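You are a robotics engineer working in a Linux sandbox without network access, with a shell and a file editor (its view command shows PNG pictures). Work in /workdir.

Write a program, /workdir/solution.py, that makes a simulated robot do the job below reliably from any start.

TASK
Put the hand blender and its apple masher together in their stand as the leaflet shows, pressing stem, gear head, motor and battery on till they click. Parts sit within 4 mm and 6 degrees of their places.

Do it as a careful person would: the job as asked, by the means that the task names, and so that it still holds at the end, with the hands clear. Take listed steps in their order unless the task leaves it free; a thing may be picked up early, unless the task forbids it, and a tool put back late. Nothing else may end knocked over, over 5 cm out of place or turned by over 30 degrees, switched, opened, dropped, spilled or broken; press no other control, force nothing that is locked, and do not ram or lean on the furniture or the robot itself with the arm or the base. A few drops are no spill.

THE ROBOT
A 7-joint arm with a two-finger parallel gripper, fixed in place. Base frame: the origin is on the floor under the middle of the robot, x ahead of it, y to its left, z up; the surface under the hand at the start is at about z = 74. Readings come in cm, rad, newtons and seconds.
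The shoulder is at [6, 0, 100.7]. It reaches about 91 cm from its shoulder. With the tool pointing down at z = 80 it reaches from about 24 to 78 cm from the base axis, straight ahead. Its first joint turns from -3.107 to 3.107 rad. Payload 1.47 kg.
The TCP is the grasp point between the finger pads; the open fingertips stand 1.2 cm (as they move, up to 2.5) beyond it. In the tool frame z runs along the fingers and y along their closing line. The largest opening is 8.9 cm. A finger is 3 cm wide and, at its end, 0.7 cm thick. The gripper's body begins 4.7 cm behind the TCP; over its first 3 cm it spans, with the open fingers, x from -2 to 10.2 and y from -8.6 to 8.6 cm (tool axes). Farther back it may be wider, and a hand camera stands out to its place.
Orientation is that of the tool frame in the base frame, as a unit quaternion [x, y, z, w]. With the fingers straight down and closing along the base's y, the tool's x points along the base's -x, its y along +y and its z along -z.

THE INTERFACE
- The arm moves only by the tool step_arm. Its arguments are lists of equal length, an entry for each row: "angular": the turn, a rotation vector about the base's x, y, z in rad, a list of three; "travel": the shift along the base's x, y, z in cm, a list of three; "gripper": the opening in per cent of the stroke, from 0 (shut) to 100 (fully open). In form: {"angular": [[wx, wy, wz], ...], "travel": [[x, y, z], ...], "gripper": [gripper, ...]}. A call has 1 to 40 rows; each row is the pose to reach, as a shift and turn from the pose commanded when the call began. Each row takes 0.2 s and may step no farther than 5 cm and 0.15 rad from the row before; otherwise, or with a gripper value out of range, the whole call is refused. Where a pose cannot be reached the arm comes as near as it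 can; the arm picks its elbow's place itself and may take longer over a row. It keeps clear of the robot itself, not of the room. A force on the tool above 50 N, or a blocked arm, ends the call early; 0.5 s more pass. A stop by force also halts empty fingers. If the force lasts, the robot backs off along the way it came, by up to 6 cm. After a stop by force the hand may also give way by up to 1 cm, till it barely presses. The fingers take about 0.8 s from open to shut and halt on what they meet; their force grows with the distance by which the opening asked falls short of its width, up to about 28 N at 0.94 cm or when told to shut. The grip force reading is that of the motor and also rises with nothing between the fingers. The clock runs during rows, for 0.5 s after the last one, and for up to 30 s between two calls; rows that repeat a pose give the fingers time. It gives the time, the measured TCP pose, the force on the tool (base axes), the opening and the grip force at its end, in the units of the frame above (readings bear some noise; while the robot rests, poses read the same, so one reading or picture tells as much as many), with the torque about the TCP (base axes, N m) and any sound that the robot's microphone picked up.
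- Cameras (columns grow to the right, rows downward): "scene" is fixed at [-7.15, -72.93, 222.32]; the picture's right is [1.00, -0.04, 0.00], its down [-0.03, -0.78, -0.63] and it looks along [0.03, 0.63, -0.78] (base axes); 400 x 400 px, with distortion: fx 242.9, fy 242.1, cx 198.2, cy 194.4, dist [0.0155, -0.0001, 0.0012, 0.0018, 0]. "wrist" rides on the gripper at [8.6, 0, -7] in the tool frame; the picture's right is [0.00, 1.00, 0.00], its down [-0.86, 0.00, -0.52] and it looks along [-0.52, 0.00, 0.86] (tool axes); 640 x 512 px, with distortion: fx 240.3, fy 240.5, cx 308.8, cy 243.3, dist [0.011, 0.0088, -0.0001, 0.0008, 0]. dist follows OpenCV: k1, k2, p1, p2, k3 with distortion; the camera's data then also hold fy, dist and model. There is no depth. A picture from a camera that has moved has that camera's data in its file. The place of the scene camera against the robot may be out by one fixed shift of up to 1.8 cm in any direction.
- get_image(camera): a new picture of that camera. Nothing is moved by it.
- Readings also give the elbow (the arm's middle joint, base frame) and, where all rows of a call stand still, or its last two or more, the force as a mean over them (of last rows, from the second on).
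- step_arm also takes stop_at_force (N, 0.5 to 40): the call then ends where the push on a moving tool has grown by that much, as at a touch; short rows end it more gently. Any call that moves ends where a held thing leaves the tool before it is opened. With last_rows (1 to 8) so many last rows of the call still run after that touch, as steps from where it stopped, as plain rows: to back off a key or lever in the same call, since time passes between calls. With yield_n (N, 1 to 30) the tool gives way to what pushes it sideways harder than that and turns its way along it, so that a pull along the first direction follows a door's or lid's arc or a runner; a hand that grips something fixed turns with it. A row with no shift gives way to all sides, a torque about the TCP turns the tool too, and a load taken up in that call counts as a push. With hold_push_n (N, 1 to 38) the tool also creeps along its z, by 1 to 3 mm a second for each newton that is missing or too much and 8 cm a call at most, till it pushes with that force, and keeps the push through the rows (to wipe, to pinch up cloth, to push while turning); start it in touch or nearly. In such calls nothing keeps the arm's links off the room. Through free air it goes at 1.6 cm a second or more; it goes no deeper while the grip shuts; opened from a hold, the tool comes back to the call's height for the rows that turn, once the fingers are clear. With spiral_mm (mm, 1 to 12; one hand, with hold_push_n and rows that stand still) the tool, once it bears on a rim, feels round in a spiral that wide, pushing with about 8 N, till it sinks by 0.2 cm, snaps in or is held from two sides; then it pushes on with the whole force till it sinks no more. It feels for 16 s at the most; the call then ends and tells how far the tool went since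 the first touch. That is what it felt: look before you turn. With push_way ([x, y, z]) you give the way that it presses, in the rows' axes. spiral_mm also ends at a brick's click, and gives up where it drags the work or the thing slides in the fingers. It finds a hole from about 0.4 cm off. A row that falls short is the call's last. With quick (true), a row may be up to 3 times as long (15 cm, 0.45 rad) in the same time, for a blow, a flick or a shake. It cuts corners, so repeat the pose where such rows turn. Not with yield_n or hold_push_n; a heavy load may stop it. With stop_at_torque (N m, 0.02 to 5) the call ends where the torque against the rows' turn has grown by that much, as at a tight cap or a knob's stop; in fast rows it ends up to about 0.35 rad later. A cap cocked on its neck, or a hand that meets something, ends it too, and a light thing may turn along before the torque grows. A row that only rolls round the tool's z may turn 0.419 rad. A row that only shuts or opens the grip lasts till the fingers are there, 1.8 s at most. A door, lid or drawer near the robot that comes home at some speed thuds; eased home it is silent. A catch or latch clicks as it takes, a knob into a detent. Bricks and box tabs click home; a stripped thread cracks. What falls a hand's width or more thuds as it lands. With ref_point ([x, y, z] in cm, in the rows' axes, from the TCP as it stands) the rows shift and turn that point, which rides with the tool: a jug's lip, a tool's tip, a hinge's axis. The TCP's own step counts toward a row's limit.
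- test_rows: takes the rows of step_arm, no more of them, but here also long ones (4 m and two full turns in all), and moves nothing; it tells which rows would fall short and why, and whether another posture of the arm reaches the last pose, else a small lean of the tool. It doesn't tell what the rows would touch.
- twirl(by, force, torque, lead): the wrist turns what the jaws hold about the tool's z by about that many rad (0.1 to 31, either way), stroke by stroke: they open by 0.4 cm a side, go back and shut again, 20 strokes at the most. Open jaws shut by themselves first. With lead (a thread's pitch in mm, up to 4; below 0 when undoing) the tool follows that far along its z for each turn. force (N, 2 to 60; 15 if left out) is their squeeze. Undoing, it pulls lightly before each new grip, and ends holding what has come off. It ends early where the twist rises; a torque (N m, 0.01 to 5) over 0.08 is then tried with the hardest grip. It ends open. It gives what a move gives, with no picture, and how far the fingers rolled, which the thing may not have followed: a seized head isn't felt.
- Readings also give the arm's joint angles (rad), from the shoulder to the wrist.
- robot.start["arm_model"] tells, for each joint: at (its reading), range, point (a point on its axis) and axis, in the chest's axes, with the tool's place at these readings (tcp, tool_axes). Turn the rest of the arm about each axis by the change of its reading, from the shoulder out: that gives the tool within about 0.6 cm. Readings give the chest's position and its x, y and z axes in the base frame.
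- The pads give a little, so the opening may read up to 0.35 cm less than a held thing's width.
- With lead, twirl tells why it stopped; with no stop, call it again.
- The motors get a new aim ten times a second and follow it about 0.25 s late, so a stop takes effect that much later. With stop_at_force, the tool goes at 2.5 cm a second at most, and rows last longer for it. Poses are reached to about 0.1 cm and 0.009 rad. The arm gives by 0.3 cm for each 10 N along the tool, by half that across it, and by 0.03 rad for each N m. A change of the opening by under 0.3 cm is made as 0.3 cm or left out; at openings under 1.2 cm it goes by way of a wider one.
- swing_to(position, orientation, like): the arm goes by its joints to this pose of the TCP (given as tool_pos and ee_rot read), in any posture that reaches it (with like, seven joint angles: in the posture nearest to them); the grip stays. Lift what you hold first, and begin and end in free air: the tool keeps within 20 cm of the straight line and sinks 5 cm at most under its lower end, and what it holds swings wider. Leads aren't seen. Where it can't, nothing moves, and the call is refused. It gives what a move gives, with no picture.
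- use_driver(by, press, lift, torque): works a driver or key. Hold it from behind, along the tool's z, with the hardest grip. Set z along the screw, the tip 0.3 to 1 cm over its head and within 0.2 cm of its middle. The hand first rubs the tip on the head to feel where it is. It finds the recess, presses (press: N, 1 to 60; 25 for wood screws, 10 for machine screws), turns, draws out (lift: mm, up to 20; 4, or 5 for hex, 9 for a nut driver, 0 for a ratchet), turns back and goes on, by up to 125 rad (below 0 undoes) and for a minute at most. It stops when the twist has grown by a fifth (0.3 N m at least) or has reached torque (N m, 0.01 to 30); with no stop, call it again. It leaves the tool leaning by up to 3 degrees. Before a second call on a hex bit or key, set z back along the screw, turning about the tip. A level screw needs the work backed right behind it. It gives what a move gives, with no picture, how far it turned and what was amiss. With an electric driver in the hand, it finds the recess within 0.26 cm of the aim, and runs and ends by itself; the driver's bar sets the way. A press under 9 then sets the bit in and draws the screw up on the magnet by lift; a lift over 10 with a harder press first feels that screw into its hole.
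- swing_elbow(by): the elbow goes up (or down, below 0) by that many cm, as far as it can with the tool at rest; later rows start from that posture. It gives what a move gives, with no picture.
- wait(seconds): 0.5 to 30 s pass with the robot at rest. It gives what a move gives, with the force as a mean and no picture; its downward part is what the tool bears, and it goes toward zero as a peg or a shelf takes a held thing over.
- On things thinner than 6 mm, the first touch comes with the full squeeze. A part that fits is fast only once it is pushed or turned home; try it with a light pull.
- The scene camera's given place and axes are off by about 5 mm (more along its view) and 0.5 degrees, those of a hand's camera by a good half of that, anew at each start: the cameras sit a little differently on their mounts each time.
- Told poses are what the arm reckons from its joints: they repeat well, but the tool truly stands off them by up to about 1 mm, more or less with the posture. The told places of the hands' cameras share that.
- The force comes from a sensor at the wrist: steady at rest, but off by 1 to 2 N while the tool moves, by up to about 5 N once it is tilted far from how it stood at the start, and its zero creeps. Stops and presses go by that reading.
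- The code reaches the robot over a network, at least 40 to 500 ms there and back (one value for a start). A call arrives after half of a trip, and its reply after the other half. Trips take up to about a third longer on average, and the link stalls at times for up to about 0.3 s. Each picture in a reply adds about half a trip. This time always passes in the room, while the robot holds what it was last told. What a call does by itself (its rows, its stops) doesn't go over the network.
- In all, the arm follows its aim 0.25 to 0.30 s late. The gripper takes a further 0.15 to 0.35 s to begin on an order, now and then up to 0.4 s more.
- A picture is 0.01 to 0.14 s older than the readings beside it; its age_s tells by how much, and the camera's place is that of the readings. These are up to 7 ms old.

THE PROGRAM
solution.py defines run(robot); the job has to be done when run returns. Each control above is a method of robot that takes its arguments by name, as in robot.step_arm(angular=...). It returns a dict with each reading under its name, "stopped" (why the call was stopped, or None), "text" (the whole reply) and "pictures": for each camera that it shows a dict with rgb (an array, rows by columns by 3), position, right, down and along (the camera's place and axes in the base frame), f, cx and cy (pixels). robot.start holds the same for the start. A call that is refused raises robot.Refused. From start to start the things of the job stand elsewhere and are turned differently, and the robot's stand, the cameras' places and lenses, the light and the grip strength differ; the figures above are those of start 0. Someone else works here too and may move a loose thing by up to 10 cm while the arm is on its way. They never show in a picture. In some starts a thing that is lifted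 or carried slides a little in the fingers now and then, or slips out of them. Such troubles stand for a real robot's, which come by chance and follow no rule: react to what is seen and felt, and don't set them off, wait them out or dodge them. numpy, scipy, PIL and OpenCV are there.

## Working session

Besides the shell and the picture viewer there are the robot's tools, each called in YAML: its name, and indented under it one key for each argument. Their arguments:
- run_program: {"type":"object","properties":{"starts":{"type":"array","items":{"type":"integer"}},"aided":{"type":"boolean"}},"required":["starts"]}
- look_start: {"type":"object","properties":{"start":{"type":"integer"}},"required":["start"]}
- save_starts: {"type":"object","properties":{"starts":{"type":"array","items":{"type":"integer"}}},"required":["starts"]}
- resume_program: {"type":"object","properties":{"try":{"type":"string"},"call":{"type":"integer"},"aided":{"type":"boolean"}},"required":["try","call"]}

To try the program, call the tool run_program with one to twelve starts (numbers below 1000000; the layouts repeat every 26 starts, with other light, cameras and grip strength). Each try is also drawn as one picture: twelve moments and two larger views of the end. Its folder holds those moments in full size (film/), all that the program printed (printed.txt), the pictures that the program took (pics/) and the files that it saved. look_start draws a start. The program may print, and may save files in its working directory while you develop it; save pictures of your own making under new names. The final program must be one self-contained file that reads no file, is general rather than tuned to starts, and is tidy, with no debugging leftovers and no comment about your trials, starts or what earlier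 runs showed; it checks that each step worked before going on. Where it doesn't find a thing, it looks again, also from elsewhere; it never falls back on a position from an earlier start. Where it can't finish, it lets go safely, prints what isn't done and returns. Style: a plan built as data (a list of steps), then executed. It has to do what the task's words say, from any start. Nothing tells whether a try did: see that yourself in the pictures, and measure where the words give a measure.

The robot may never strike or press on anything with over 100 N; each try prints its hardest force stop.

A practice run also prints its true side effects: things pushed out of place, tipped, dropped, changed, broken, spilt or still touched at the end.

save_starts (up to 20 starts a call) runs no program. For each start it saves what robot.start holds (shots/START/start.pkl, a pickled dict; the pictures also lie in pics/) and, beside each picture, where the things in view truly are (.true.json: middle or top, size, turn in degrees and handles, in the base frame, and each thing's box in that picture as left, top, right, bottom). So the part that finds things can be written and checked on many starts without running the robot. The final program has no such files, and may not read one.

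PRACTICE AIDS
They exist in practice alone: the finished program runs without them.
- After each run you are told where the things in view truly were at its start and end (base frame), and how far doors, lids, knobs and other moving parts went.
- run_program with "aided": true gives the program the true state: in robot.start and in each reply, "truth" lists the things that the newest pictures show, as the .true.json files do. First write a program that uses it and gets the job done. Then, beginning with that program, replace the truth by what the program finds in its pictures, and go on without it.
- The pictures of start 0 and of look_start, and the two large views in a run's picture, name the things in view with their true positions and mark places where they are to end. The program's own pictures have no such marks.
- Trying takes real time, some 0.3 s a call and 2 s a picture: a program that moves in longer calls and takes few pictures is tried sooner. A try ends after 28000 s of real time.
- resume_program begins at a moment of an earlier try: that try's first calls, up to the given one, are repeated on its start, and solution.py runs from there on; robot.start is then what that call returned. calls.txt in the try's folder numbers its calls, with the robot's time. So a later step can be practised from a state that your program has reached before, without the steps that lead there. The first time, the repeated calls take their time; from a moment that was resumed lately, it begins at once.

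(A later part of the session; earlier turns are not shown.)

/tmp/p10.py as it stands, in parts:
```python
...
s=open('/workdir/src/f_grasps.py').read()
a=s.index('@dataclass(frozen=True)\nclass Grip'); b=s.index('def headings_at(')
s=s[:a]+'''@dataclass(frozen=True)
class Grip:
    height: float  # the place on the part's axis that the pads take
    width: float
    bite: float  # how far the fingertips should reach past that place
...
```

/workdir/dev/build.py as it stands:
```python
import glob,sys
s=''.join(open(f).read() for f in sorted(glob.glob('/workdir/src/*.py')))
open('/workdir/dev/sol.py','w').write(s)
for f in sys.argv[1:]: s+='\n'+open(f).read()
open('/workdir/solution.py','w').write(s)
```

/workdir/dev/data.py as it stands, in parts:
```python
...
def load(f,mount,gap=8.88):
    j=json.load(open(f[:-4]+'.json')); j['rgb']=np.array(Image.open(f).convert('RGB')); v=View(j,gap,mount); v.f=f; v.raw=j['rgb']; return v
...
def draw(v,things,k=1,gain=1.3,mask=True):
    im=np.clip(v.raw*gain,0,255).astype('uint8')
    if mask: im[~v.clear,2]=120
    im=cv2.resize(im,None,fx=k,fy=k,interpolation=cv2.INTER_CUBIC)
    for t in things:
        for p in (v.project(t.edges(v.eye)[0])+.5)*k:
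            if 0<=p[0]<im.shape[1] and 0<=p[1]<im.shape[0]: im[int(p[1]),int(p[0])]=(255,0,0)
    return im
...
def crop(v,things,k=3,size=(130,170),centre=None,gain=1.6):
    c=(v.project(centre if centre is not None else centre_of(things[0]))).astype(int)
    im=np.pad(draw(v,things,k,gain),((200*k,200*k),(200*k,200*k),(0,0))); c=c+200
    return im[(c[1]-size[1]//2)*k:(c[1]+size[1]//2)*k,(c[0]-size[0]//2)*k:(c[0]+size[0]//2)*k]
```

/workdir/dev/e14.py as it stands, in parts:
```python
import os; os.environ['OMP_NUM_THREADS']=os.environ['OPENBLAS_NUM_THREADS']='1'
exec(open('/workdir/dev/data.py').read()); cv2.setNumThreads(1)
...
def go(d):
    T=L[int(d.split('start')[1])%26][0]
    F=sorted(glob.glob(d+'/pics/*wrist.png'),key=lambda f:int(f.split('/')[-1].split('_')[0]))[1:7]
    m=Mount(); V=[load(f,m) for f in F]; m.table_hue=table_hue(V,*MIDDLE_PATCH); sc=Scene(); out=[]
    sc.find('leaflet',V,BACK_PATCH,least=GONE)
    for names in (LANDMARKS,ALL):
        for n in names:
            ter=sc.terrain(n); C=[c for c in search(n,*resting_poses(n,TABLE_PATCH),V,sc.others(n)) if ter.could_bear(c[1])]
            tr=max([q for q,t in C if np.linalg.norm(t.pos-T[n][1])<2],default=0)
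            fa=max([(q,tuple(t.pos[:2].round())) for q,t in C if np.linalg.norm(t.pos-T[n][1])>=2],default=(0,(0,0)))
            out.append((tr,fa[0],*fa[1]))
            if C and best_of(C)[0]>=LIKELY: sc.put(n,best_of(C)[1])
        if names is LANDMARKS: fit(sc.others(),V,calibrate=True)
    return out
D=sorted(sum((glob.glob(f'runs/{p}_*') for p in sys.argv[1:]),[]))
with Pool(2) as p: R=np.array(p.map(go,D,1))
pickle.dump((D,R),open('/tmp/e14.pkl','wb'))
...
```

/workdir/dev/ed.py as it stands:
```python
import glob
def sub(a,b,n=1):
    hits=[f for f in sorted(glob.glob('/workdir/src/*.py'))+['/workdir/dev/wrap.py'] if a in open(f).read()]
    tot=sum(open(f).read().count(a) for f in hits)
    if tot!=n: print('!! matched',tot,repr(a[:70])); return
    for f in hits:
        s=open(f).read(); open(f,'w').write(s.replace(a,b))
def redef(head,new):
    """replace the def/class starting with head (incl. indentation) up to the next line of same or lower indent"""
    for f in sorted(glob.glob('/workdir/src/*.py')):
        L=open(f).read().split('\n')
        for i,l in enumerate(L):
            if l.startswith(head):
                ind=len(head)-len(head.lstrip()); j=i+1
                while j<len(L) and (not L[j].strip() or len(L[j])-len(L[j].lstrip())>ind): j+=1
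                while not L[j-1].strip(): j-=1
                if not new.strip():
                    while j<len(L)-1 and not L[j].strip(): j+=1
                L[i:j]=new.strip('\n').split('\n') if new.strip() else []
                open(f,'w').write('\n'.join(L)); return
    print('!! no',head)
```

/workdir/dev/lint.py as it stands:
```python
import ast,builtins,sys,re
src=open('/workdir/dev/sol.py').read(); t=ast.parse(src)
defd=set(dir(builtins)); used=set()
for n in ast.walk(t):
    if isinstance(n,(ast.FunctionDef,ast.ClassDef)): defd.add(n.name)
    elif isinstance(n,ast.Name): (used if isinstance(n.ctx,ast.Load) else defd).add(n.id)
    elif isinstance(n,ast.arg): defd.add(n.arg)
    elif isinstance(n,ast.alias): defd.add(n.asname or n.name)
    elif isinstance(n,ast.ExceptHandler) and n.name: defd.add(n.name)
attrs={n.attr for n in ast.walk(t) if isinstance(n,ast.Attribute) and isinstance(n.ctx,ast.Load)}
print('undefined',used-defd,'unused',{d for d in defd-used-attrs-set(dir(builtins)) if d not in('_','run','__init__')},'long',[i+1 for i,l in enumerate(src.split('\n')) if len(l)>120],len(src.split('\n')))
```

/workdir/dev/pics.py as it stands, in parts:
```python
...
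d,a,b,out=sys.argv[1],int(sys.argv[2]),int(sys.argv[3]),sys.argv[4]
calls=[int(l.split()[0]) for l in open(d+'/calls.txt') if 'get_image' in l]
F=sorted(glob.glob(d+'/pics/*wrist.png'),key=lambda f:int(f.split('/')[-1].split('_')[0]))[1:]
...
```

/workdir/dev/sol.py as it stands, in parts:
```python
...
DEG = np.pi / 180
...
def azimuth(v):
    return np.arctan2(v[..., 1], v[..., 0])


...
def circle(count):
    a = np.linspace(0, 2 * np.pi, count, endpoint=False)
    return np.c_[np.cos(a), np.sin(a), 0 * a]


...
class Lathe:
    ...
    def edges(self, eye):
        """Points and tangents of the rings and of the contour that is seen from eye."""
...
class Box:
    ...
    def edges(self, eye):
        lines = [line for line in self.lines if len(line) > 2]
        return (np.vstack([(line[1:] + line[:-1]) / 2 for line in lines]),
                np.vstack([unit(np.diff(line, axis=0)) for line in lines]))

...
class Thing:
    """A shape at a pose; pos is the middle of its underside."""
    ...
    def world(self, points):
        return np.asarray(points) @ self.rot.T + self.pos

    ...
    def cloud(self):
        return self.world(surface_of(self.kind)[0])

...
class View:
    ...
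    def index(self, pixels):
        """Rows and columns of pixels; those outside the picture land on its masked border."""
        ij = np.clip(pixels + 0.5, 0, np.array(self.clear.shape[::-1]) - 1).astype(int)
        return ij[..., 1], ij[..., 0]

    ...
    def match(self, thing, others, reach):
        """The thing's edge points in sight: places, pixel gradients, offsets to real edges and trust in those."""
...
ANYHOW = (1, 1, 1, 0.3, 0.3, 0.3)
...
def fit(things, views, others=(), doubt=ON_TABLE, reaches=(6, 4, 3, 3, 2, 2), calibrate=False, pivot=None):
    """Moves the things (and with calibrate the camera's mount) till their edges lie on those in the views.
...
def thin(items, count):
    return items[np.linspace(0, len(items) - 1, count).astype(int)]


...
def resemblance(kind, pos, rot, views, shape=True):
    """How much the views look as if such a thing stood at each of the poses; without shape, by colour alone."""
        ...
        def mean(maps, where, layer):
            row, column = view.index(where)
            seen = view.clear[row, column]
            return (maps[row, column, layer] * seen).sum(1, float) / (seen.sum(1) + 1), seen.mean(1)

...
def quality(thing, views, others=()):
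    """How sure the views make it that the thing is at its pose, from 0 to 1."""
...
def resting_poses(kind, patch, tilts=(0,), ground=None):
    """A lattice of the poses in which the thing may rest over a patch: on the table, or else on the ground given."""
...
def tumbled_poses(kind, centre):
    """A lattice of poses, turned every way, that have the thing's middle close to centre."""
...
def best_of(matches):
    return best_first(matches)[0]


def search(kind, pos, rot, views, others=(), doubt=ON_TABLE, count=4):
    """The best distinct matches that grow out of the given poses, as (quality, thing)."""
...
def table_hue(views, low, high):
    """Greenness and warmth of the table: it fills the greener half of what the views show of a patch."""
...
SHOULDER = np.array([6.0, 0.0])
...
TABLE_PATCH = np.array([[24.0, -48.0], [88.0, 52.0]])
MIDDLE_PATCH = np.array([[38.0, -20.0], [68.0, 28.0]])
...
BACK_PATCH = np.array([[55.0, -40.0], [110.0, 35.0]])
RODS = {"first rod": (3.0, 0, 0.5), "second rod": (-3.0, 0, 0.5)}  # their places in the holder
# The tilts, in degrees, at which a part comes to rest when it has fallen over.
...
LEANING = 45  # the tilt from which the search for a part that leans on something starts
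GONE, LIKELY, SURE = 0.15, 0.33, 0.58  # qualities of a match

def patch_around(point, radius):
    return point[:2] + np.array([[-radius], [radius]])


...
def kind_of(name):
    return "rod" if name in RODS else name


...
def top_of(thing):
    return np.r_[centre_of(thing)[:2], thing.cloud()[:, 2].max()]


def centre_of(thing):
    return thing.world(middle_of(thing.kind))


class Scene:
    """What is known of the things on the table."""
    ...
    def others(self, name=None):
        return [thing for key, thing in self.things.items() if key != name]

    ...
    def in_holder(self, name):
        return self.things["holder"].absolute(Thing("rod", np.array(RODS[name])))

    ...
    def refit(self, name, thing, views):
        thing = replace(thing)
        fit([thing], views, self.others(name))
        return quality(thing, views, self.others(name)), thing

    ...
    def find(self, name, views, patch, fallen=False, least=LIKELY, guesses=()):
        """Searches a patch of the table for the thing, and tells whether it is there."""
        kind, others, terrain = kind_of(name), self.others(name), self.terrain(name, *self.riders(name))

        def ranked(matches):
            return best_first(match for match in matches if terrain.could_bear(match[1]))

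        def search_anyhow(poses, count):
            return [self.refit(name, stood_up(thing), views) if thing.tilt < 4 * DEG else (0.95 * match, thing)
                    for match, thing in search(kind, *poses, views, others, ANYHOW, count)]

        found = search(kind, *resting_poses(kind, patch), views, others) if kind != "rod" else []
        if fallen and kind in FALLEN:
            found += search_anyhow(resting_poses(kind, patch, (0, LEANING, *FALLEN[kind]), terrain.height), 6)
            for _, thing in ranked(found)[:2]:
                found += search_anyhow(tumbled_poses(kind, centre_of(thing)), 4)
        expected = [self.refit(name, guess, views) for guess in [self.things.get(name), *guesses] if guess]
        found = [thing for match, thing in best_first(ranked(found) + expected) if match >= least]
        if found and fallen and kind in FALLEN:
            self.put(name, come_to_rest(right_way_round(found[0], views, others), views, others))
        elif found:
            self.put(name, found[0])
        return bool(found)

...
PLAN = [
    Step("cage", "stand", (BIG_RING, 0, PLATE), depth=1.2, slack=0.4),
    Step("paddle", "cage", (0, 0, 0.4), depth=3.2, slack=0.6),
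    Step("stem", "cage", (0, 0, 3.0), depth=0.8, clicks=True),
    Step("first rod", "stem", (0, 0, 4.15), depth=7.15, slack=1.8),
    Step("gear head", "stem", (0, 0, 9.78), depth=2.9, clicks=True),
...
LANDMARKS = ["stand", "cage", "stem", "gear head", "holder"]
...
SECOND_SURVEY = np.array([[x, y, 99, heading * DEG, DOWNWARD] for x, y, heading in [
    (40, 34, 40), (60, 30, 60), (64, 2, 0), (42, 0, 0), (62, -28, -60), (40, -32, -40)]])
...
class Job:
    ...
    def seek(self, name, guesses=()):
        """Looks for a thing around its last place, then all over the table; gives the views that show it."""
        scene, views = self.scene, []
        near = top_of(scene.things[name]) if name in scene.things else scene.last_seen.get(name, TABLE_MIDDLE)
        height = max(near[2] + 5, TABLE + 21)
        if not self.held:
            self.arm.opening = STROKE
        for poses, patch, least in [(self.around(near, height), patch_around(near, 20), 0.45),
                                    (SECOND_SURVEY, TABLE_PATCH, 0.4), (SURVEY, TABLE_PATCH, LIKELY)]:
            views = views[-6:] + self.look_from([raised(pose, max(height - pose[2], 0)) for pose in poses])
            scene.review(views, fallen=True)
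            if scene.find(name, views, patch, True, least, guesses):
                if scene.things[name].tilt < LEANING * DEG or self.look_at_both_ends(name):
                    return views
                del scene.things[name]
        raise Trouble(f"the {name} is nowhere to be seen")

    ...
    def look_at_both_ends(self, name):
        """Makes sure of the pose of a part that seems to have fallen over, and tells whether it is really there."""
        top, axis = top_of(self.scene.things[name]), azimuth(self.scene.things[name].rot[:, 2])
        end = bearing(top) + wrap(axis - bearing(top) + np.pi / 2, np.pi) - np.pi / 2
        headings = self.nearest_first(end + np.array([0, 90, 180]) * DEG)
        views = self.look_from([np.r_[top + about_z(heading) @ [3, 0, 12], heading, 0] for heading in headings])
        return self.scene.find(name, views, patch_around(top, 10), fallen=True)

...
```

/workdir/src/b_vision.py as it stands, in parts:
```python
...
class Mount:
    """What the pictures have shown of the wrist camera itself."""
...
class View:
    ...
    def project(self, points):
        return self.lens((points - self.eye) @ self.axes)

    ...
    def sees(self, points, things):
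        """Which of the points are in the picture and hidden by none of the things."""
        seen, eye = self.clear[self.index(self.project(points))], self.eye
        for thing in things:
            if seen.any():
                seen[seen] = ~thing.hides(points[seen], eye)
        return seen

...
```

```bash
cd /workdir && grep -n "^def edge_hits" -A24 src/b_vision.py; grep -n "def sees" -A10 src/b_vision.py; cat > /tmp/v.py <<'EOF'
exec(open('/workdir/dev/data.py').read())
D,R=pickle.load(open('/tmp/e14.pkl','rb')); L=pickle.load(open('dev/layouts.pkl','rb')); N=LANDMARKS+[*LANDMARKS,'motor','battery','paddle','foot']
mg=R[...,0]-R[...,1]; ims=[]
for k,i in sorted(np.argwhere(mg<.19).tolist(),key=lambda a:mg[a[0],a[1]]):
    F=sorted(glob.glob(D[k]+'/pics/*wrist.png'),key=lambda f:int(f.split('/')[-1].split('_')[0]))[1:7]; m=Mount(); V=[load(f,m) for f in F]
    T={n:Thing(*t) for n,t in L[int(D[k].split('start')[1])%26][0].items()}
    f=Thing(N[i],np.r_[R[k,i,2:],74]); s=lambda t:np.array([v.sees(thin(t.cloud(),40),[T['leaflet']]).mean() for v in V])
    print(D[k][5:],i>=5,N[i],R[k,i].round(2),'reach %.0f'%np.linalg.norm(f.pos[:2]-SHOULDER),'views true %.1f false %.1f'%(s(T[N[i]]).sum(),s(f).sum()))
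    if len(ims)<5: ims.append(crop(V[s(f).argmax()],[f],3,(80,80)))
Image.fromarray(np.hstack(ims)).save('/tmp/false.png')
S=[(sum(v.sees(thin(Thing(*t).cloud(),40)).mean() for v in V),np.linalg.norm(t[1][:2]-SHOULDER)) for s in range(26) for n,t in L[s][0].items() if n in N]
print('true: fewest views',np.sort(np.array(S)[:,0])[:5],'farthest',np.sort(np.array(S)[:,1])[-4:])
EOF
python3 /tmp/v.py
```

```text
205:def edge_hits(thing, views, others=()):
206-    """For each of the thing's edge points in sight, how well the views bear it out, from 0 to 1."""
207-    found = [match for match in (view.match(thing, others, 3) for view in views) if match]
208-    return np.concatenate([[]] + [trust * np.exp(-(offset / 1.5) ** 4) for _, _, offset, trust in found])
209-
210-
211-def agreement(thing, views, others=()):
212-    hits = edge_hits(thing, views, others)
213-    return hits.sum() / (10 + len(hits))
78:    def sees(self, points, things):
79-        """Which of the points are in the picture and hidden by none of the things."""
80-        seen, eye = self.clear[self.index(self.project(points))], self.eye
81-        for thing in things:
82-            if seen.any():
83-                seen[seen] = ~thing.hides(points[seen], eye)
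84-        return seen
85-
86-    def past_hand(self, gap):
87-        """A mask of the pixels that the robot's own hand leaves free."""
88-        mask = np.zeros(self.rgb.shape[:2], np.uint8)
034_start139 True cage [ 0.49  0.61 88.   53.  ] reach 98 views true 5.5 false 1.0
035_start143 False cage [ 0.55  0.56 89.   53.  ] reach 98 views true 4.6 false 1.0
028_start115 False cage [ 0.64  0.58 88.   52.  ] reach 97 views true 4.5 false 1.0
034_start139 False stem [ 0.48  0.42 75.   43.  ] reach 81 views true 1.2 false 1.2
035_start145 False stem [ 0.56  0.46 74.   47.  ] reach 83 views true 4.1 false 1.3
034_start131 False holder [  0.43   0.31  35.   -17.  ] reach 34 views true 4.8 false 4.5
034_start141 True cage [ 0.63  0.51 89.   53.  ] reach 98 views true 4.5 false 1.0
026_start101 False holder [  0.42   0.29  47.   -17.  ] reach 44 views true 6.0 false 6.0
035_start152 False stem [ 0.54  0.4  70.   43.  ] reach 77 views true 4.8 false 1.6
028_start117 False cage [ 0.73  0.57 88.   53.  ] reach 98 views true 4.6 false 1.0
034_start139 True stem [ 0.52  0.36 74.   43.  ] reach 80 views true 1.2 false 1.4
034_start131 True cage [ 0.71  0.55 88.   53.  ] reach 98 views true 5.7 false 1.0
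034_start132 True foot [ 0.51  0.34 53.   53.  ] reach 71 views true 5.6 false 1.9
034_start133 False holder [  0.47   0.31  46.   -21.  ] reach 45 views true 5.8 false 5.6
035_start152 False holder [  0.48   0.32  32.   -12.  ] reach 29 views true 4.4 false 4.5
026_start102 True foot [ 0.52  0.34 85.   22.  ] reach 82 views true 4.4 false 1.5
028_start117 True cage [ 0.75  0.57 88.   53.  ] reach 98 views true 4.6 false 1.0
028_start118 False stem [ 0.6   0.41 70.   53.  ] reach 83 views true 4.7 false 1.6
034_start139 False cage [ 0.44  0.26 61.   41.  ] reach 69 views true 5.5 false 2.2
028_start134 False stand [ 0.56  0.37 72.   26.  ] reach 71 views true 5.4 false 3.0
034_start132 False holder [  0.4    0.22  39.   -17.  ] reach 37 views true 5.3 false 5.2Traceback (most recent call last):
  File "/tmp/v.py", line 11, in <module>
    S=[(sum(v.sees(thin(Thing(*t).cloud(),40)).mean() for v in V),np.linalg.norm(t[1][:2]-SHOULDER)) for s in range(26) for n,t in L[s][0].items() if n in N]
        ~~~^^^^^^^^^^^^^^^^^^^^^^^^^^^^^^^^^^^^^^^^^^^^^^^^^^^^^^
  File "/tmp/v.py", line 11, in <genexpr>
    S=[(sum(v.sees(thin(Thing(*t).cloud(),40)).mean() for v in V),np.linalg.norm(t[1][:2]-SHOULDER)) for s in range(26) for n,t in L[s][0].items() if n in N]
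            ~~~~~~^^^^^^^^^^^^^^^^^^^^^^^^^^^^
TypeError: View.sees() missing 1 required positional argument: 'things'
```

View /tmp/false.png

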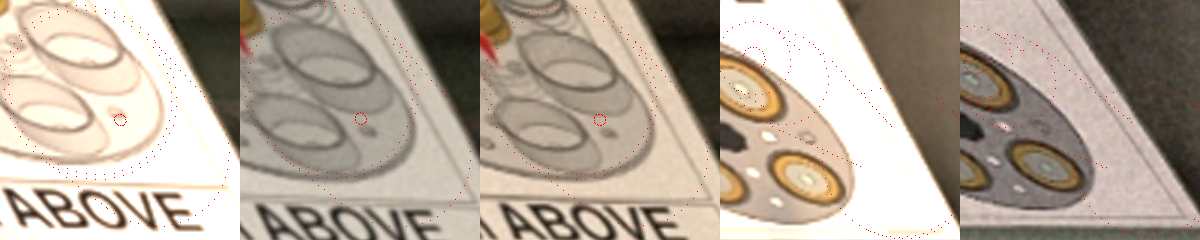

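```bash
cd /workdir && python3 - <<'EOF'
s=open('dev/e14.py').read()
a=s.index("            tr=max("); b=s.index("            if C and")
s=s[:a]+"""            out.append([(np.linalg.norm(t.pos-T[n][1]),q,resemblance(n,t.pos[None],t.rot[None],V)[0],sum(v.sees(thin(t.cloud(),40),sc.others(n)).mean() for v in V),*t.pos[:2]) for q,t in C])
"""+s[b:s.index("with Pool")]+"""with Pool(2) as p: R=p.map(go,D,1)
pickle.dump((D,R),open('/tmp/e14b.pkl','wb')); print(len(D))
"""
open('dev/e14.py','w').write(s)
EOF
ls runs | cut -c1-3 | uniq -c | tail -16 | tr '\n' ' '; time python3 dev/e14.py 023 024 025 026 028 029 034 035
```

```text
      6 020       6 021      12 022       1 023      12 024       1 025      10 026       2 027      12 028      10 029       1 030       1 031       1 032       1 033      12 034      12 035 
Still running in the background as job /tmp/bash_jobs.1000/c9d60f1a41df (pid 10547).
```

```bash
cd /workdir && cat /tmp/bash_jobs.1000/c9d60f1a41df/stdout | tail -c 20; cat > /tmp/a.py <<'EOF'
import pickle,numpy as np
D,R=pickle.load(open('/tmp/e14b.pkl','rb')); LM=["stand","cage","stem","gear head","holder"]; N=LM+LM+['motor','battery','paddle','foot']
rules={'q':lambda c:c[1],'res':lambda c:c[2],'sqrt(q*res)':lambda c:np.sqrt(c[1]*c[2]),'q*views':lambda c:c[1]*min(1,.5+.2*c[3])}
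for name,f in rules.items():
    out=[]
    for d,r in zip(D,R):
        for i,C in enumerate(r):
            t=max([f(c) for c in C if c[0]<2],default=0); w=max([f(c) for c in C if c[0]>=2],default=1e-9)
            out.append((t/max(w,1e-9),d[5:].replace('_start',':'),N[i]+"'"*(i>=5)))
    out.sort(); print(name,*['%.2f %s %s |'%o for o in out[:7]])
EOF
python3 /tmp/a.py
```

```text
 034      12 035 70
q 0.00 023:60 battery' | 0.00 023:60 cage | 0.00 023:60 cage' | 0.00 023:60 foot' | 0.00 023:60 gear head | 0.00 023:60 gear head' | 0.00 023:60 motor' |
res 0.00 023:60 battery' | 0.00 023:60 cage | 0.00 023:60 cage' | 0.00 023:60 foot' | 0.00 023:60 gear head | 0.00 023:60 gear head' | 0.00 023:60 motor' |
sqrt(q*res) 0.00 023:60 battery' | 0.00 023:60 cage | 0.00 023:60 cage' | 0.00 023:60 foot' | 0.00 023:60 gear head | 0.00 023:60 gear head' | 0.00 023:60 motor' |
q*views 0.00 023:60 battery' | 0.00 023:60 cage | 0.00 023:60 cage' | 0.00 023:60 foot' | 0.00 023:60 gear head | 0.00 023:60 gear head' | 0.00 023:60 motor' |
```

```bash
cd /workdir && for d in runs/023_* runs/025_* runs/034_start130; do python3 - $d <<'EOF'
import sys,glob,json,numpy as np
F=sorted(glob.glob(sys.argv[1]+'/pics/*wrist.json'),key=lambda f:int(f.split('/')[-1].split('_')[0]))[1:7]
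print(sys.argv[1],[np.round(json.load(open(f))['position']).astype(int).tolist() for f in F])
EOF
done; sed -i "s/    for d,r in zip(D,R):/    for d,r in zip(D,R):\n        if d[5:8] in ('023','025'): continue/" /tmp/a.py; python3 /tmp/a.py
```

```text
runs/023_start60 [[49, 39, 97], [53, 41, 84], [47, 31, 103], [49, 43, 103], [37, 41, 103], [33, 30, 98]]
runs/025_start65 [[64, -11, 82], [64, -11, 84], [52, -16, 91], [47, -23, 103], [59, -20, 103], [52, -10, 103]]
runs/034_start130 [[39, 20, 114], [52, 12, 112], [60, 22, 114], [52, -8, 112], [60, -20, 114], [39, -18, 114]]
q 0.80 034:139 cage' | 0.99 035:143 cage | 1.10 028:115 cage | 1.14 034:139 stem | 1.23 035:145 stem | 1.24 034:141 cage' | 1.27 028:117 cage |
res 0.99 034:139 stem | 1.01 034:139 stem' | 1.15 035:144 stem' | 1.16 035:142 stem | 1.18 035:144 stem | 1.22 035:142 stem' | 1.24 028:113 stem' |
sqrt(q*res) 1.23 034:139 stem | 1.35 034:139 cage' | 1.36 034:139 stem' | 1.53 035:144 stem | 1.53 035:145 stem | 1.53 035:142 stem | 1.60 034:131 holder |
q*views 1.10 034:139 stem | 1.15 034:139 cage' | 1.36 034:139 stem' | 1.38 034:131 holder | 1.39 034:131 battery' | 1.42 035:143 cage | 1.45 026:101 holder |
```

```bash
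cd /workdir && cat >> /tmp/a.py <<'EOF'
print('--- best by product differs from the best true one by q:')
for d,r in zip(D,R):
    if d[5:8] in ('023','025'): continue
    for i,C in enumerate(r):
        a=max([c for c in C if c[0]<2],key=lambda c:c[1]); b=max(C,key=lambda c:c[1]*c[2])
        if a!=b: print(d,N[i],np.round(a,2),np.round(b,2))
M=[sorted([c[1]*c[2] for c in r[0]])[::-1] for d,r in zip(D,R) if d[5:8] not in ('023','025')]
print('stand, first/second',np.sort([np.sqrt(m[0]/m[1]) for m in M])[:4])
M=[sorted([c[1] for c in r[0]])[::-1] for d,r in zip(D,R) if d[5:8] not in ('023','025')]
print('stand by q',np.sort([m[0]/m[1] for m in M])[:4])
k=D.index('runs/034_start139'); print(np.round(R[k][2],2),np.round(R[k][1],2))
EOF
python3 /tmp/a.py | tail -n +5; cat dev/e11.py
```

```text
--- best by product differs from the best true one by q:
stand, first/second [1.25093487 1.26693263 1.30024355 1.33622404]
stand by q [1.26045382 1.28976458 1.31755066 1.36182574]
[[ 2.923e+01  2.300e-01  1.900e-01  3.550e+00  4.819e+01 -2.293e+01]
 [ 6.000e-02  4.800e-01  1.800e-01  1.200e+00  7.575e+01 -3.277e+01]
 [ 7.585e+01  4.200e-01  1.400e-01  1.320e+00  7.455e+01  4.307e+01]] [[  0.28   0.44   0.3    5.5   48.17 -22.9 ]
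 [ 66.03   0.25   0.15   1.8   56.06  42.9 ]
 [ 65.24   0.26   0.14   2.22  61.34  41.22]]
# replay the first 3-view find after each seek
exec(open('/workdir/dev/data.py').read())
import re
from multiprocessing import Pool
cases=[]
for f in sorted(sum((glob.glob(f'/workdir/runs/{p}*/log.txt') for p in sys.argv[1:]),[])):
    L=open(f).read().split('\n')
    for i,l in enumerate(L):
        m=re.match(r' *(\d+) +[\d.]+ seek (.*)',l)
        if m and any('slipped' in x for x in L[i-2:i]): cases.append((f[:-8],int(m.group(1)),m.group(2).strip()))
def one(c):
    d,n,name=c; A=pickle.load(open(d+'/tr.pkl','rb')); K=[k for k in sorted(A) if k>n][:3]
    S=[shot(d,k) for k in K]; V=[s[0] for s in S]; sc=Scene(); sc.things=S[-1][3]; sc.things.pop(name,None)
    tr=[t for s in S for t in s[4] if NM.get(t['name'])==kind_of(name)]
    t0=time.process_time(); ok=sc.find(name,V,patch_around(S[-1][1].pos,20),True,.45); dt=time.process_time()-t0
    if not ok: return f"{d[-11:]} {name} NOT FOUND true {tr[-1]['centre'] if tr else None} tilt {tr[-1]['tilt'] if tr else None} hand {S[-1][1].pos[:2].round()}",dt
    t=sc.things[name]; x=min(tr,key=lambda x:np.linalg.norm(x['centre']-centre_of(t))) if tr else dict(centre=np.zeros(3),tilt=0)
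    e=np.linalg.norm(x['centre']-centre_of(t)); bad=e>(1.2 if name=='paddle' else .5) or abs(t.tilt/DEG-x['tilt'])>8
    return (f"{d[-11:]} {name} q {quality(t,V,sc.others(name)):.2f} err {e:.1f} tilt {t.tilt/DEG:.0f}/{x['tilt']}" if bad else ''),dt
with Pool(2) as p: R=p.map(one,cases,1)
print('\n'.join(r for r,_ in R if r)); print(len(R),'cases, mean',np.mean([t for _,t in R]))
```

```bash
cd /workdir && cat > /tmp/e.py <<'EOF'
exec(open('/workdir/dev/ed.py').read())
sub("""        def search_anyhow(poses, count):
""","""        def prominence(match):
            # A drawing may have the edges of a part, but not the bare table around them.
            return match[0] * resemblance(kind, match[1].pos[None], match[1].rot[None], views)[0]

        def search_anyhow(poses, count):
""")
sub("""                found += search_anyhow(tumbled_poses(kind, centre_of(thing)), 4)
""","""                found += search_anyhow(tumbled_poses(kind, centre_of(thing)), 4)
        else:
            found = sorted(ranked(found), key=prominence)[-1:]
""")
EOF
python3 /tmp/e.py; cat > /tmp/v.py <<'EOF'
exec(open('/workdir/dev/data.py').read())
d='runs/035_start148'
calls=[int(l.split()[0]) for l in open(d+'/calls.txt') if 'get_image' in l]
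F=sorted(glob.glob(d+'/pics/*wrist.png'),key=lambda f:int(f.split('/')[-1].split('_')[0]))[1:]
m=Mount(); V=[load(f,m) for f in F[:9]]; m.table_hue=table_hue(V[:6],*MIDDLE_PATCH); sc=Scene()
L=pickle.load(open('dev/layouts.pkl','rb'))[18]; sc.things={k:Thing(*t) for k,t in L[0].items() if k not in RODS}; sc.bare=L[1].copy()
fit([t for t in sc.others() if t.kind!='leaflet'],V,calibrate=True)
for p in PLAN[:6]: sc.things[p.part]=Thing(kind_of(p.part),sc.things[p.onto].world(p.seat)); sc.carriers[p.part]='stand'
ims=[]
for K,near,least,g in [((124,126,128),None,.45,1),((130,132,134),1,LIKELY,0),((138,140,142),1,.45,1)]:
    W=[load(F[calls.index(n)],m) for n in K]; G=sc.in_holder('second rod')
    q,t=sc.refit('second rod',G,W); print('guess %.2f'%q,t.pos,'holder %.2f'%sc.refit('holder',sc.things['holder'],W)[0],'shifted',np.round([sc.refit('second rod',replace(G,pos=G.pos+s),W)[0] for s in .45*circle(6)],2))
    u=replace(t); fit([u],W,sc.others('second rod'),ANYHOW); print('  anyhow %.2f'%quality(u,W,sc.others('second rod')),u.tilt/DEG)
    c=G.pos if near is None else top_of(sc.things['second rod'])
    if g: sc.things.pop('second rod',None)
    ok=sc.find('second rod',W,patch_around(c,20 if g else 10),True,least,[G]*g)
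    if 'second rod' not in sc.things: print('not found'); break
    t=sc.things['second rod']; print(ok,'%.2f'%quality(t,W,sc.others('second rod')),t.pos,t.tilt/DEG,[round(v.sees(thin(t.cloud(),40),sc.others('second rod')).mean(),2) for v in W]); ims.append(np.hstack([crop(v,[t],3,(110,80)) for v in W]))
Image.fromarray(np.vstack(ims)).save('/tmp/false.png')
EOF
python3 /tmp/v.py
```

```text
guess 0.50 [52.322  3.119 74.498] holder 0.79 shifted [0.51 0.51 0.51 0.08 0.08 0.12]
  anyhow 0.53 6.748040635665055
True 0.52 [51.947  2.38  74.552] 5.939772574463602 [np.float64(0.75), np.float64(0.75), np.float64(0.75)]
guess 0.73 [52.166  3.009 74.497] holder 0.71 shifted [0.73 0.74 0.73 0.73 0.73 0.73]
  anyhow 0.75 3.1831568160369303
True 0.72 [51.892  2.629 74.576] 4.083001947034555 [np.float64(0.0), np.float64(0.75), np.float64(0.75)]
guess 0.64 [52.261  3.096 74.497] holder 0.75 shifted [0.63 0.64 0.64 0.63 0.12 0.09]
  anyhow 0.68 3.834146700832483
True 0.68 [51.969  2.655 74.483] 3.856751894085052 [np.float64(0.75), np.float64(0.75), np.float64(0.75)]
```

View /tmp/false.png

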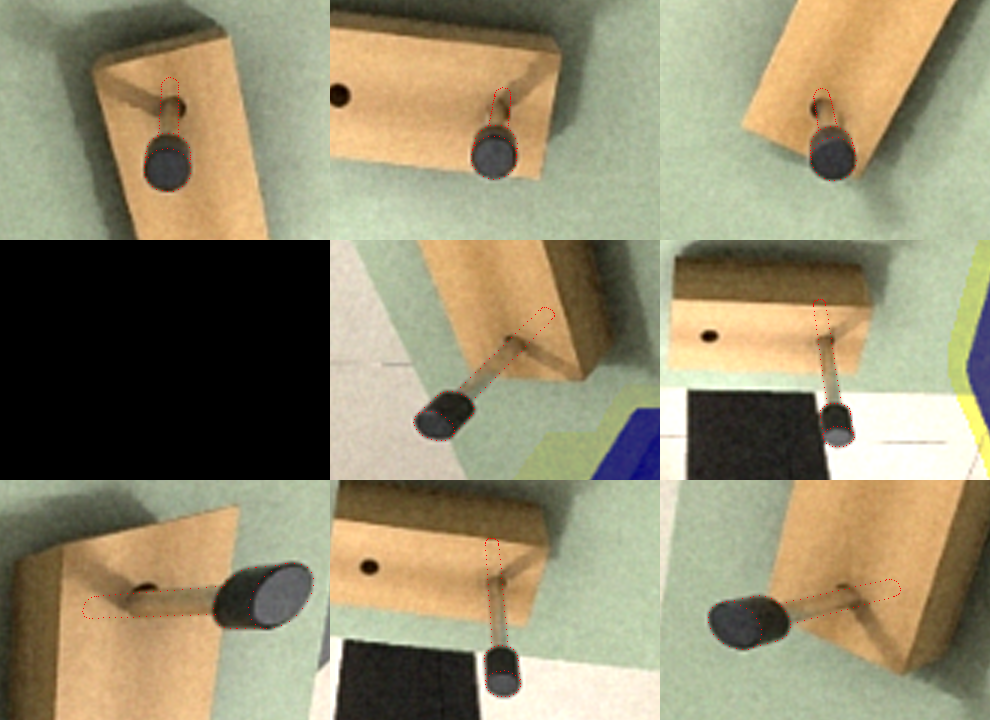

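```bash
cd /workdir && python3 - <<'EOF'
s=open('/tmp/v.py').read(); exec(s[:s.index('ims=[]')])
W=[load(F[calls.index(n)],m) for n in (130,132,134)]; W0=[load(F[calls.index(n)],m) for n in (124,126,128)]
c=(W[0].eye+W[2].eye)/2; print(c); ims=[]
for A in (W0,W):
    ok=sc.find('second rod',A,patch_around(c,10),True,.2); t=sc.things['second rod']
    print(ok,'q first %.2f second %.2f'%(quality(t,W0,sc.others('second rod')),quality(t,W,sc.others('second rod'))),t.pos,t.tilt/DEG)
    ims.append(np.hstack([crop(v,[t],3,(110,80)) for v in A]))
Image.fromarray(np.vstack(ims)).save('/tmp/false.png')
EOF
python3 - <<'EOF'
import re,glob,numpy as np,collections
Q=collections.defaultdict(list)
for f in glob.glob('/workdir/runs/0[123]*/log.txt'):
    if int(f.split('/')[-2][:3])<17: continue
    prev=None
    for l in open(f):
        if ' seek ' in l: prev='seek'
        m=re.search(r'find (.*) v3 q ([\d.]+) .* err \[(.*)\] tilt',l)
        if m:
            if prev==m.group(1): Q['true' if np.linalg.norm([float(x) for x in m.group(3).split()])<1.5 else 'false'].append(float(m.group(2)))
            prev=m.group(1)
for k,v in Q.items(): print('second look',k,len(v),sorted(v)[:14])
EOF
```

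```text
[ 71.689  10.585 103.145]
True q first 0.52 second 0.15 [68.147 11.855 81.682] 126.87357723475915
True q first 0.14 second 0.36 [73.274  8.299 73.926] 53.58585523732386
second look true 298 [0.43, 0.45, 0.46, 0.46, 0.47, 0.49, 0.51, 0.52, 0.52, 0.53, 0.55, 0.55, 0.56, 0.57]
second look false 11 [0.35, 0.4, 0.47, 0.48, 0.48, 0.49, 0.49, 0.5, 0.52, 0.54, 0.55]
```

View /tmp/false.png

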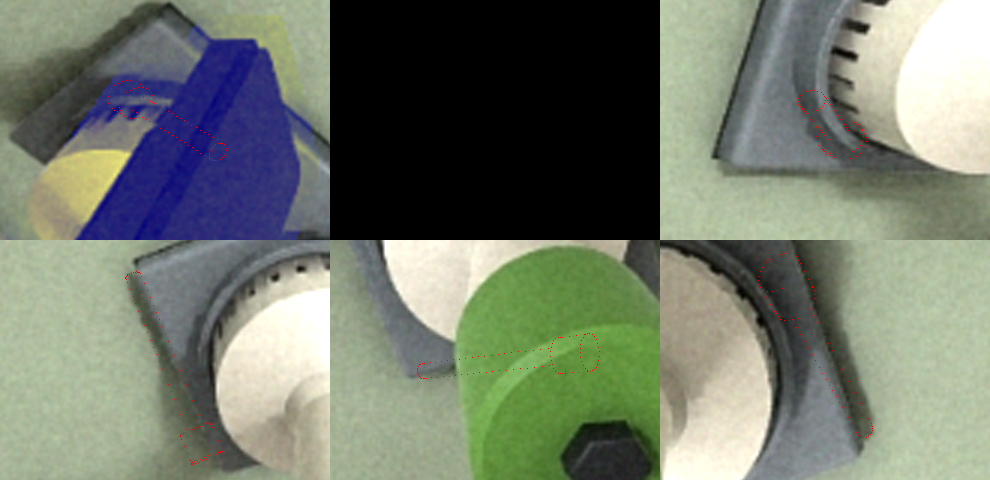

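```bash
cd /workdir && cat > /tmp/e.py <<'EOF'
exec(open('/workdir/dev/ed.py').read())
sub("GONE, LIKELY, SURE = 0.15, 0.33, 0.58  # qualities of a match","GONE, LIKELY, FAIR, GOOD, SURE = 0.15, 0.33, 0.4, 0.45, 0.58  # qualities of a match")
sub("patch_around(near, 20), 0.45),","patch_around(near, 20), GOOD),")
sub("(SECOND_SURVEY, TABLE_PATCH, 0.4)","(SECOND_SURVEY, TABLE_PATCH, FAIR)")
sub("patch_around(top, 10), fallen=True)","patch_around(top, 10), fallen=True, least=FAIR)")
EOF
python3 /tmp/e.py && python3 dev/build.py && python3 dev/lint.py && cat > dev/e15.py <<'EOF'
import os; os.environ['OMP_NUM_THREADS']=os.environ['OPENBLAS_NUM_THREADS']='1'
exec(open('/workdir/dev/data.py').read()); cv2.setNumThreads(1)
from multiprocessing import Pool
L=pickle.load(open('dev/layouts.pkl','rb')); REST=['motor','battery','paddle','foot']
def go(d):
    T=L[int(d.split('start')[1])%26][0]
    F=sorted(glob.glob(d+'/pics/*wrist.png'),key=lambda f:int(f.split('/')[-1].split('_')[0]))[1:7]
    m=Mount(); V=[load(f,m) for f in F]; m.table_hue=table_hue(V,*MIDDLE_PATCH); sc=Scene()
    old=best_of(search('leaflet',*resting_poses('leaflet',BACK_PATCH),V))[1]
    sc.find('leaflet',V,BACK_PATCH,least=GONE)
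    for n in LANDMARKS: sc.find(n,V,TABLE_PATCH)
    fit(sc.others(),V,calibrate=True)
    for n in REST: sc.find(n,V,TABLE_PATCH)
    return [np.linalg.norm(old.pos-T['leaflet'][1])]+[np.linalg.norm(sc.things[n].pos-T[n][1]) if n in sc.things else 99 for n in ['leaflet']+LANDMARKS+REST]
D=sorted(sum((glob.glob(f'runs/{p}_*') for p in sys.argv[1:]),[]))
with Pool(2) as p: R=np.array(p.map(go,D,1))
print(len(D),'worst',R.max(0).round(2)); print([(d,r[:2].round(1)) for d,r in zip(D,R) if r[:2].max()>1.5])
EOF
time python3 dev/e15.py 026 028 034 035
```

```text
undefined set() unused set() long [] 1845
46 worst [6.76 6.68 0.29 0.35 0.32 0.28 0.32 0.31 0.35 0.35 0.3 ]
[('runs/026_start96', array([6.8, 6.7])), ('runs/034_start138', array([2.8, 3.3]))]
real	5m9.872s
user	9m56.341s
sys	0m2.352s
```

```bash
cd /workdir && cat > /tmp/v.py <<'EOF'
exec(open('/workdir/dev/data.py').read())
L=pickle.load(open('dev/layouts.pkl','rb')); ims=[]
for d in ('runs/026_start96','runs/034_start138'):
    T=L[int(d.split('start')[1])%26][0]
    F=sorted(glob.glob(d+'/pics/*wrist.png'),key=lambda f:int(f.split('/')[-1].split('_')[0]))[1:7]
    m=Mount(); V=[load(f,m) for f in F]; m.table_hue=table_hue(V,*MIDDLE_PATCH); sc=Scene()
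    r=lambda t:'%s yaw %.0f res %.3f'%(t.pos.round(1),azimuth(t.rot[:,0])/DEG,resemblance('leaflet',t.pos[None],t.rot[None],V)[0])
    q,t=sc.refit('leaflet',Thing(*T['leaflet']),V); print(d,'ref %.2f'%q,r(t))
    for q,t in search('leaflet',*resting_poses('leaflet',BACK_PATCH),V): print('  %.2f'%q,r(t))
    sc.find('leaflet',V,BACK_PATCH,least=GONE); t=sc.things['leaflet']; v=max(V,key=lambda v:v.sees(t.cloud(),[]).mean()); im=draw(v,[],1,1.4,False)
    for u,c in ((t,(255,0,0)),(Thing(*T['leaflet']),(0,0,255))):
        for p in v.project(u.edges(v.eye)[0]).astype(int): cv2.circle(im,tuple(map(int,p)),1,c,-1)
    ims.append(im[:380])
    u=replace(t)
    for k in range(4): fit([u],V,reaches=(20,14,10,6,4,3)); print('  wide fit',r(u),'%.2f'%quality(u,V))
Image.fromarray(np.hstack(ims)).save('/tmp/false.png')
EOF
python3 /tmp/v.py; grep -n "^def fit" -A8 src/b_vision.py
```

```text
runs/026_start96 ref 0.45 [87.7  2.2 74. ] yaw -4 res 0.077
  0.49 [87.3  8.9 74. ] yaw -2 res 0.118
  0.08 [ 63.1 -39.5  74. ] yaw -0 res 0.075
  0.09 [ 51.1 -43.   74. ] yaw 18 res 0.078
  0.08 [ 74.9 -14.6  74. ] yaw 9 res 0.051
  wide fit [87.3  8.9 74. ] yaw -2 res 0.117 0.50
  wide fit [87.3  8.9 74. ] yaw -2 res 0.117 0.50
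  wide fit [87.3  8.9 74. ] yaw -2 res 0.117 0.50
  wide fit [87.3  8.9 74. ] yaw -2 res 0.117 0.50
runs/034_start138 ref 0.74 [76.5  6.1 74. ] yaw -1 res 0.235
  0.41 [76.4  3.1 74. ] yaw -1 res 0.169
  0.32 [76.2 -9.8 74. ] yaw -1 res 0.112
  0.18 [62.   1.7 74. ] yaw 8 res 0.082
  0.15 [ 59.5 -39.8  74. ] yaw -3 res 0.071
  wide fit [76.5  6.1 74. ] yaw -1 res 0.236 0.74
  wide fit [76.5  6.1 74. ] yaw -1 res 0.236 0.74
  wide fit [76.5  6.1 74. ] yaw -1 res 0.236 0.74
  wide fit [76.5  6.1 74. ] yaw -1 res 0.236 0.74
169:def fit(things, views, others=(), doubt=ON_TABLE, reaches=(6, 4, 3, 3, 2, 2), calibrate=False, pivot=None):
170-    """Moves the things (and with calibrate the camera's mount) till their edges lie on those in the views.
171-
172-    doubt is how far each may shift along and turn about the base's axes; it turns about pivot, or else its origin.
173-    """
174-    mount = views[0].mount
175-    prior = 1 / np.r_[np.tile(doubt, len(things)), np.tile(ARM_DOUBT, len(views)),
176-                      MOUNT_DOUBT if calibrate else np.full(6, 1e-7)] ** 2
177-    blocks = np.arange(len(prior)).reshape(-1, 6)
```

View /tmp/false.png

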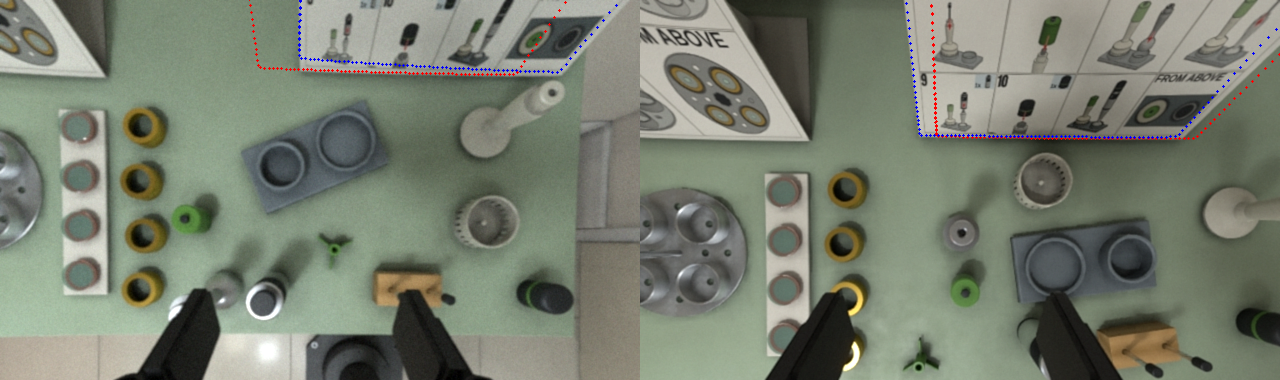

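```bash
cd /workdir && python3 dev/build.py && python3 dev/lint.py && cp -r src dev/snap/src036 && md5sum solution.py && grep -nE "open\(|truth|pickle|print\(|import " solution.py
```

```text
undefined set() unused set() long [] 1845
a2a121cbb468f68449ced53950aa5553  solution.py
7:from collections import Counter
8:from contextlib import suppress
9:from copy import copy
10:from dataclasses import dataclass, field, replace
11:from functools import cached_property, lru_cache, partial
12:from itertools import pairwise, product, repeat
13:from operator import itemgetter
15:import cv2
16:import numpy as np
17:from scipy.ndimage import distance_transform_edt, maximum_filter1d
18:from scipy.spatial.transform import Rotation
1820:                print(f"{step.part}: {trouble}")
1841:        print(trouble)
1844:    print("Not done: " + ", ".join(left) if left else "The blender and the masher are assembled.")
```

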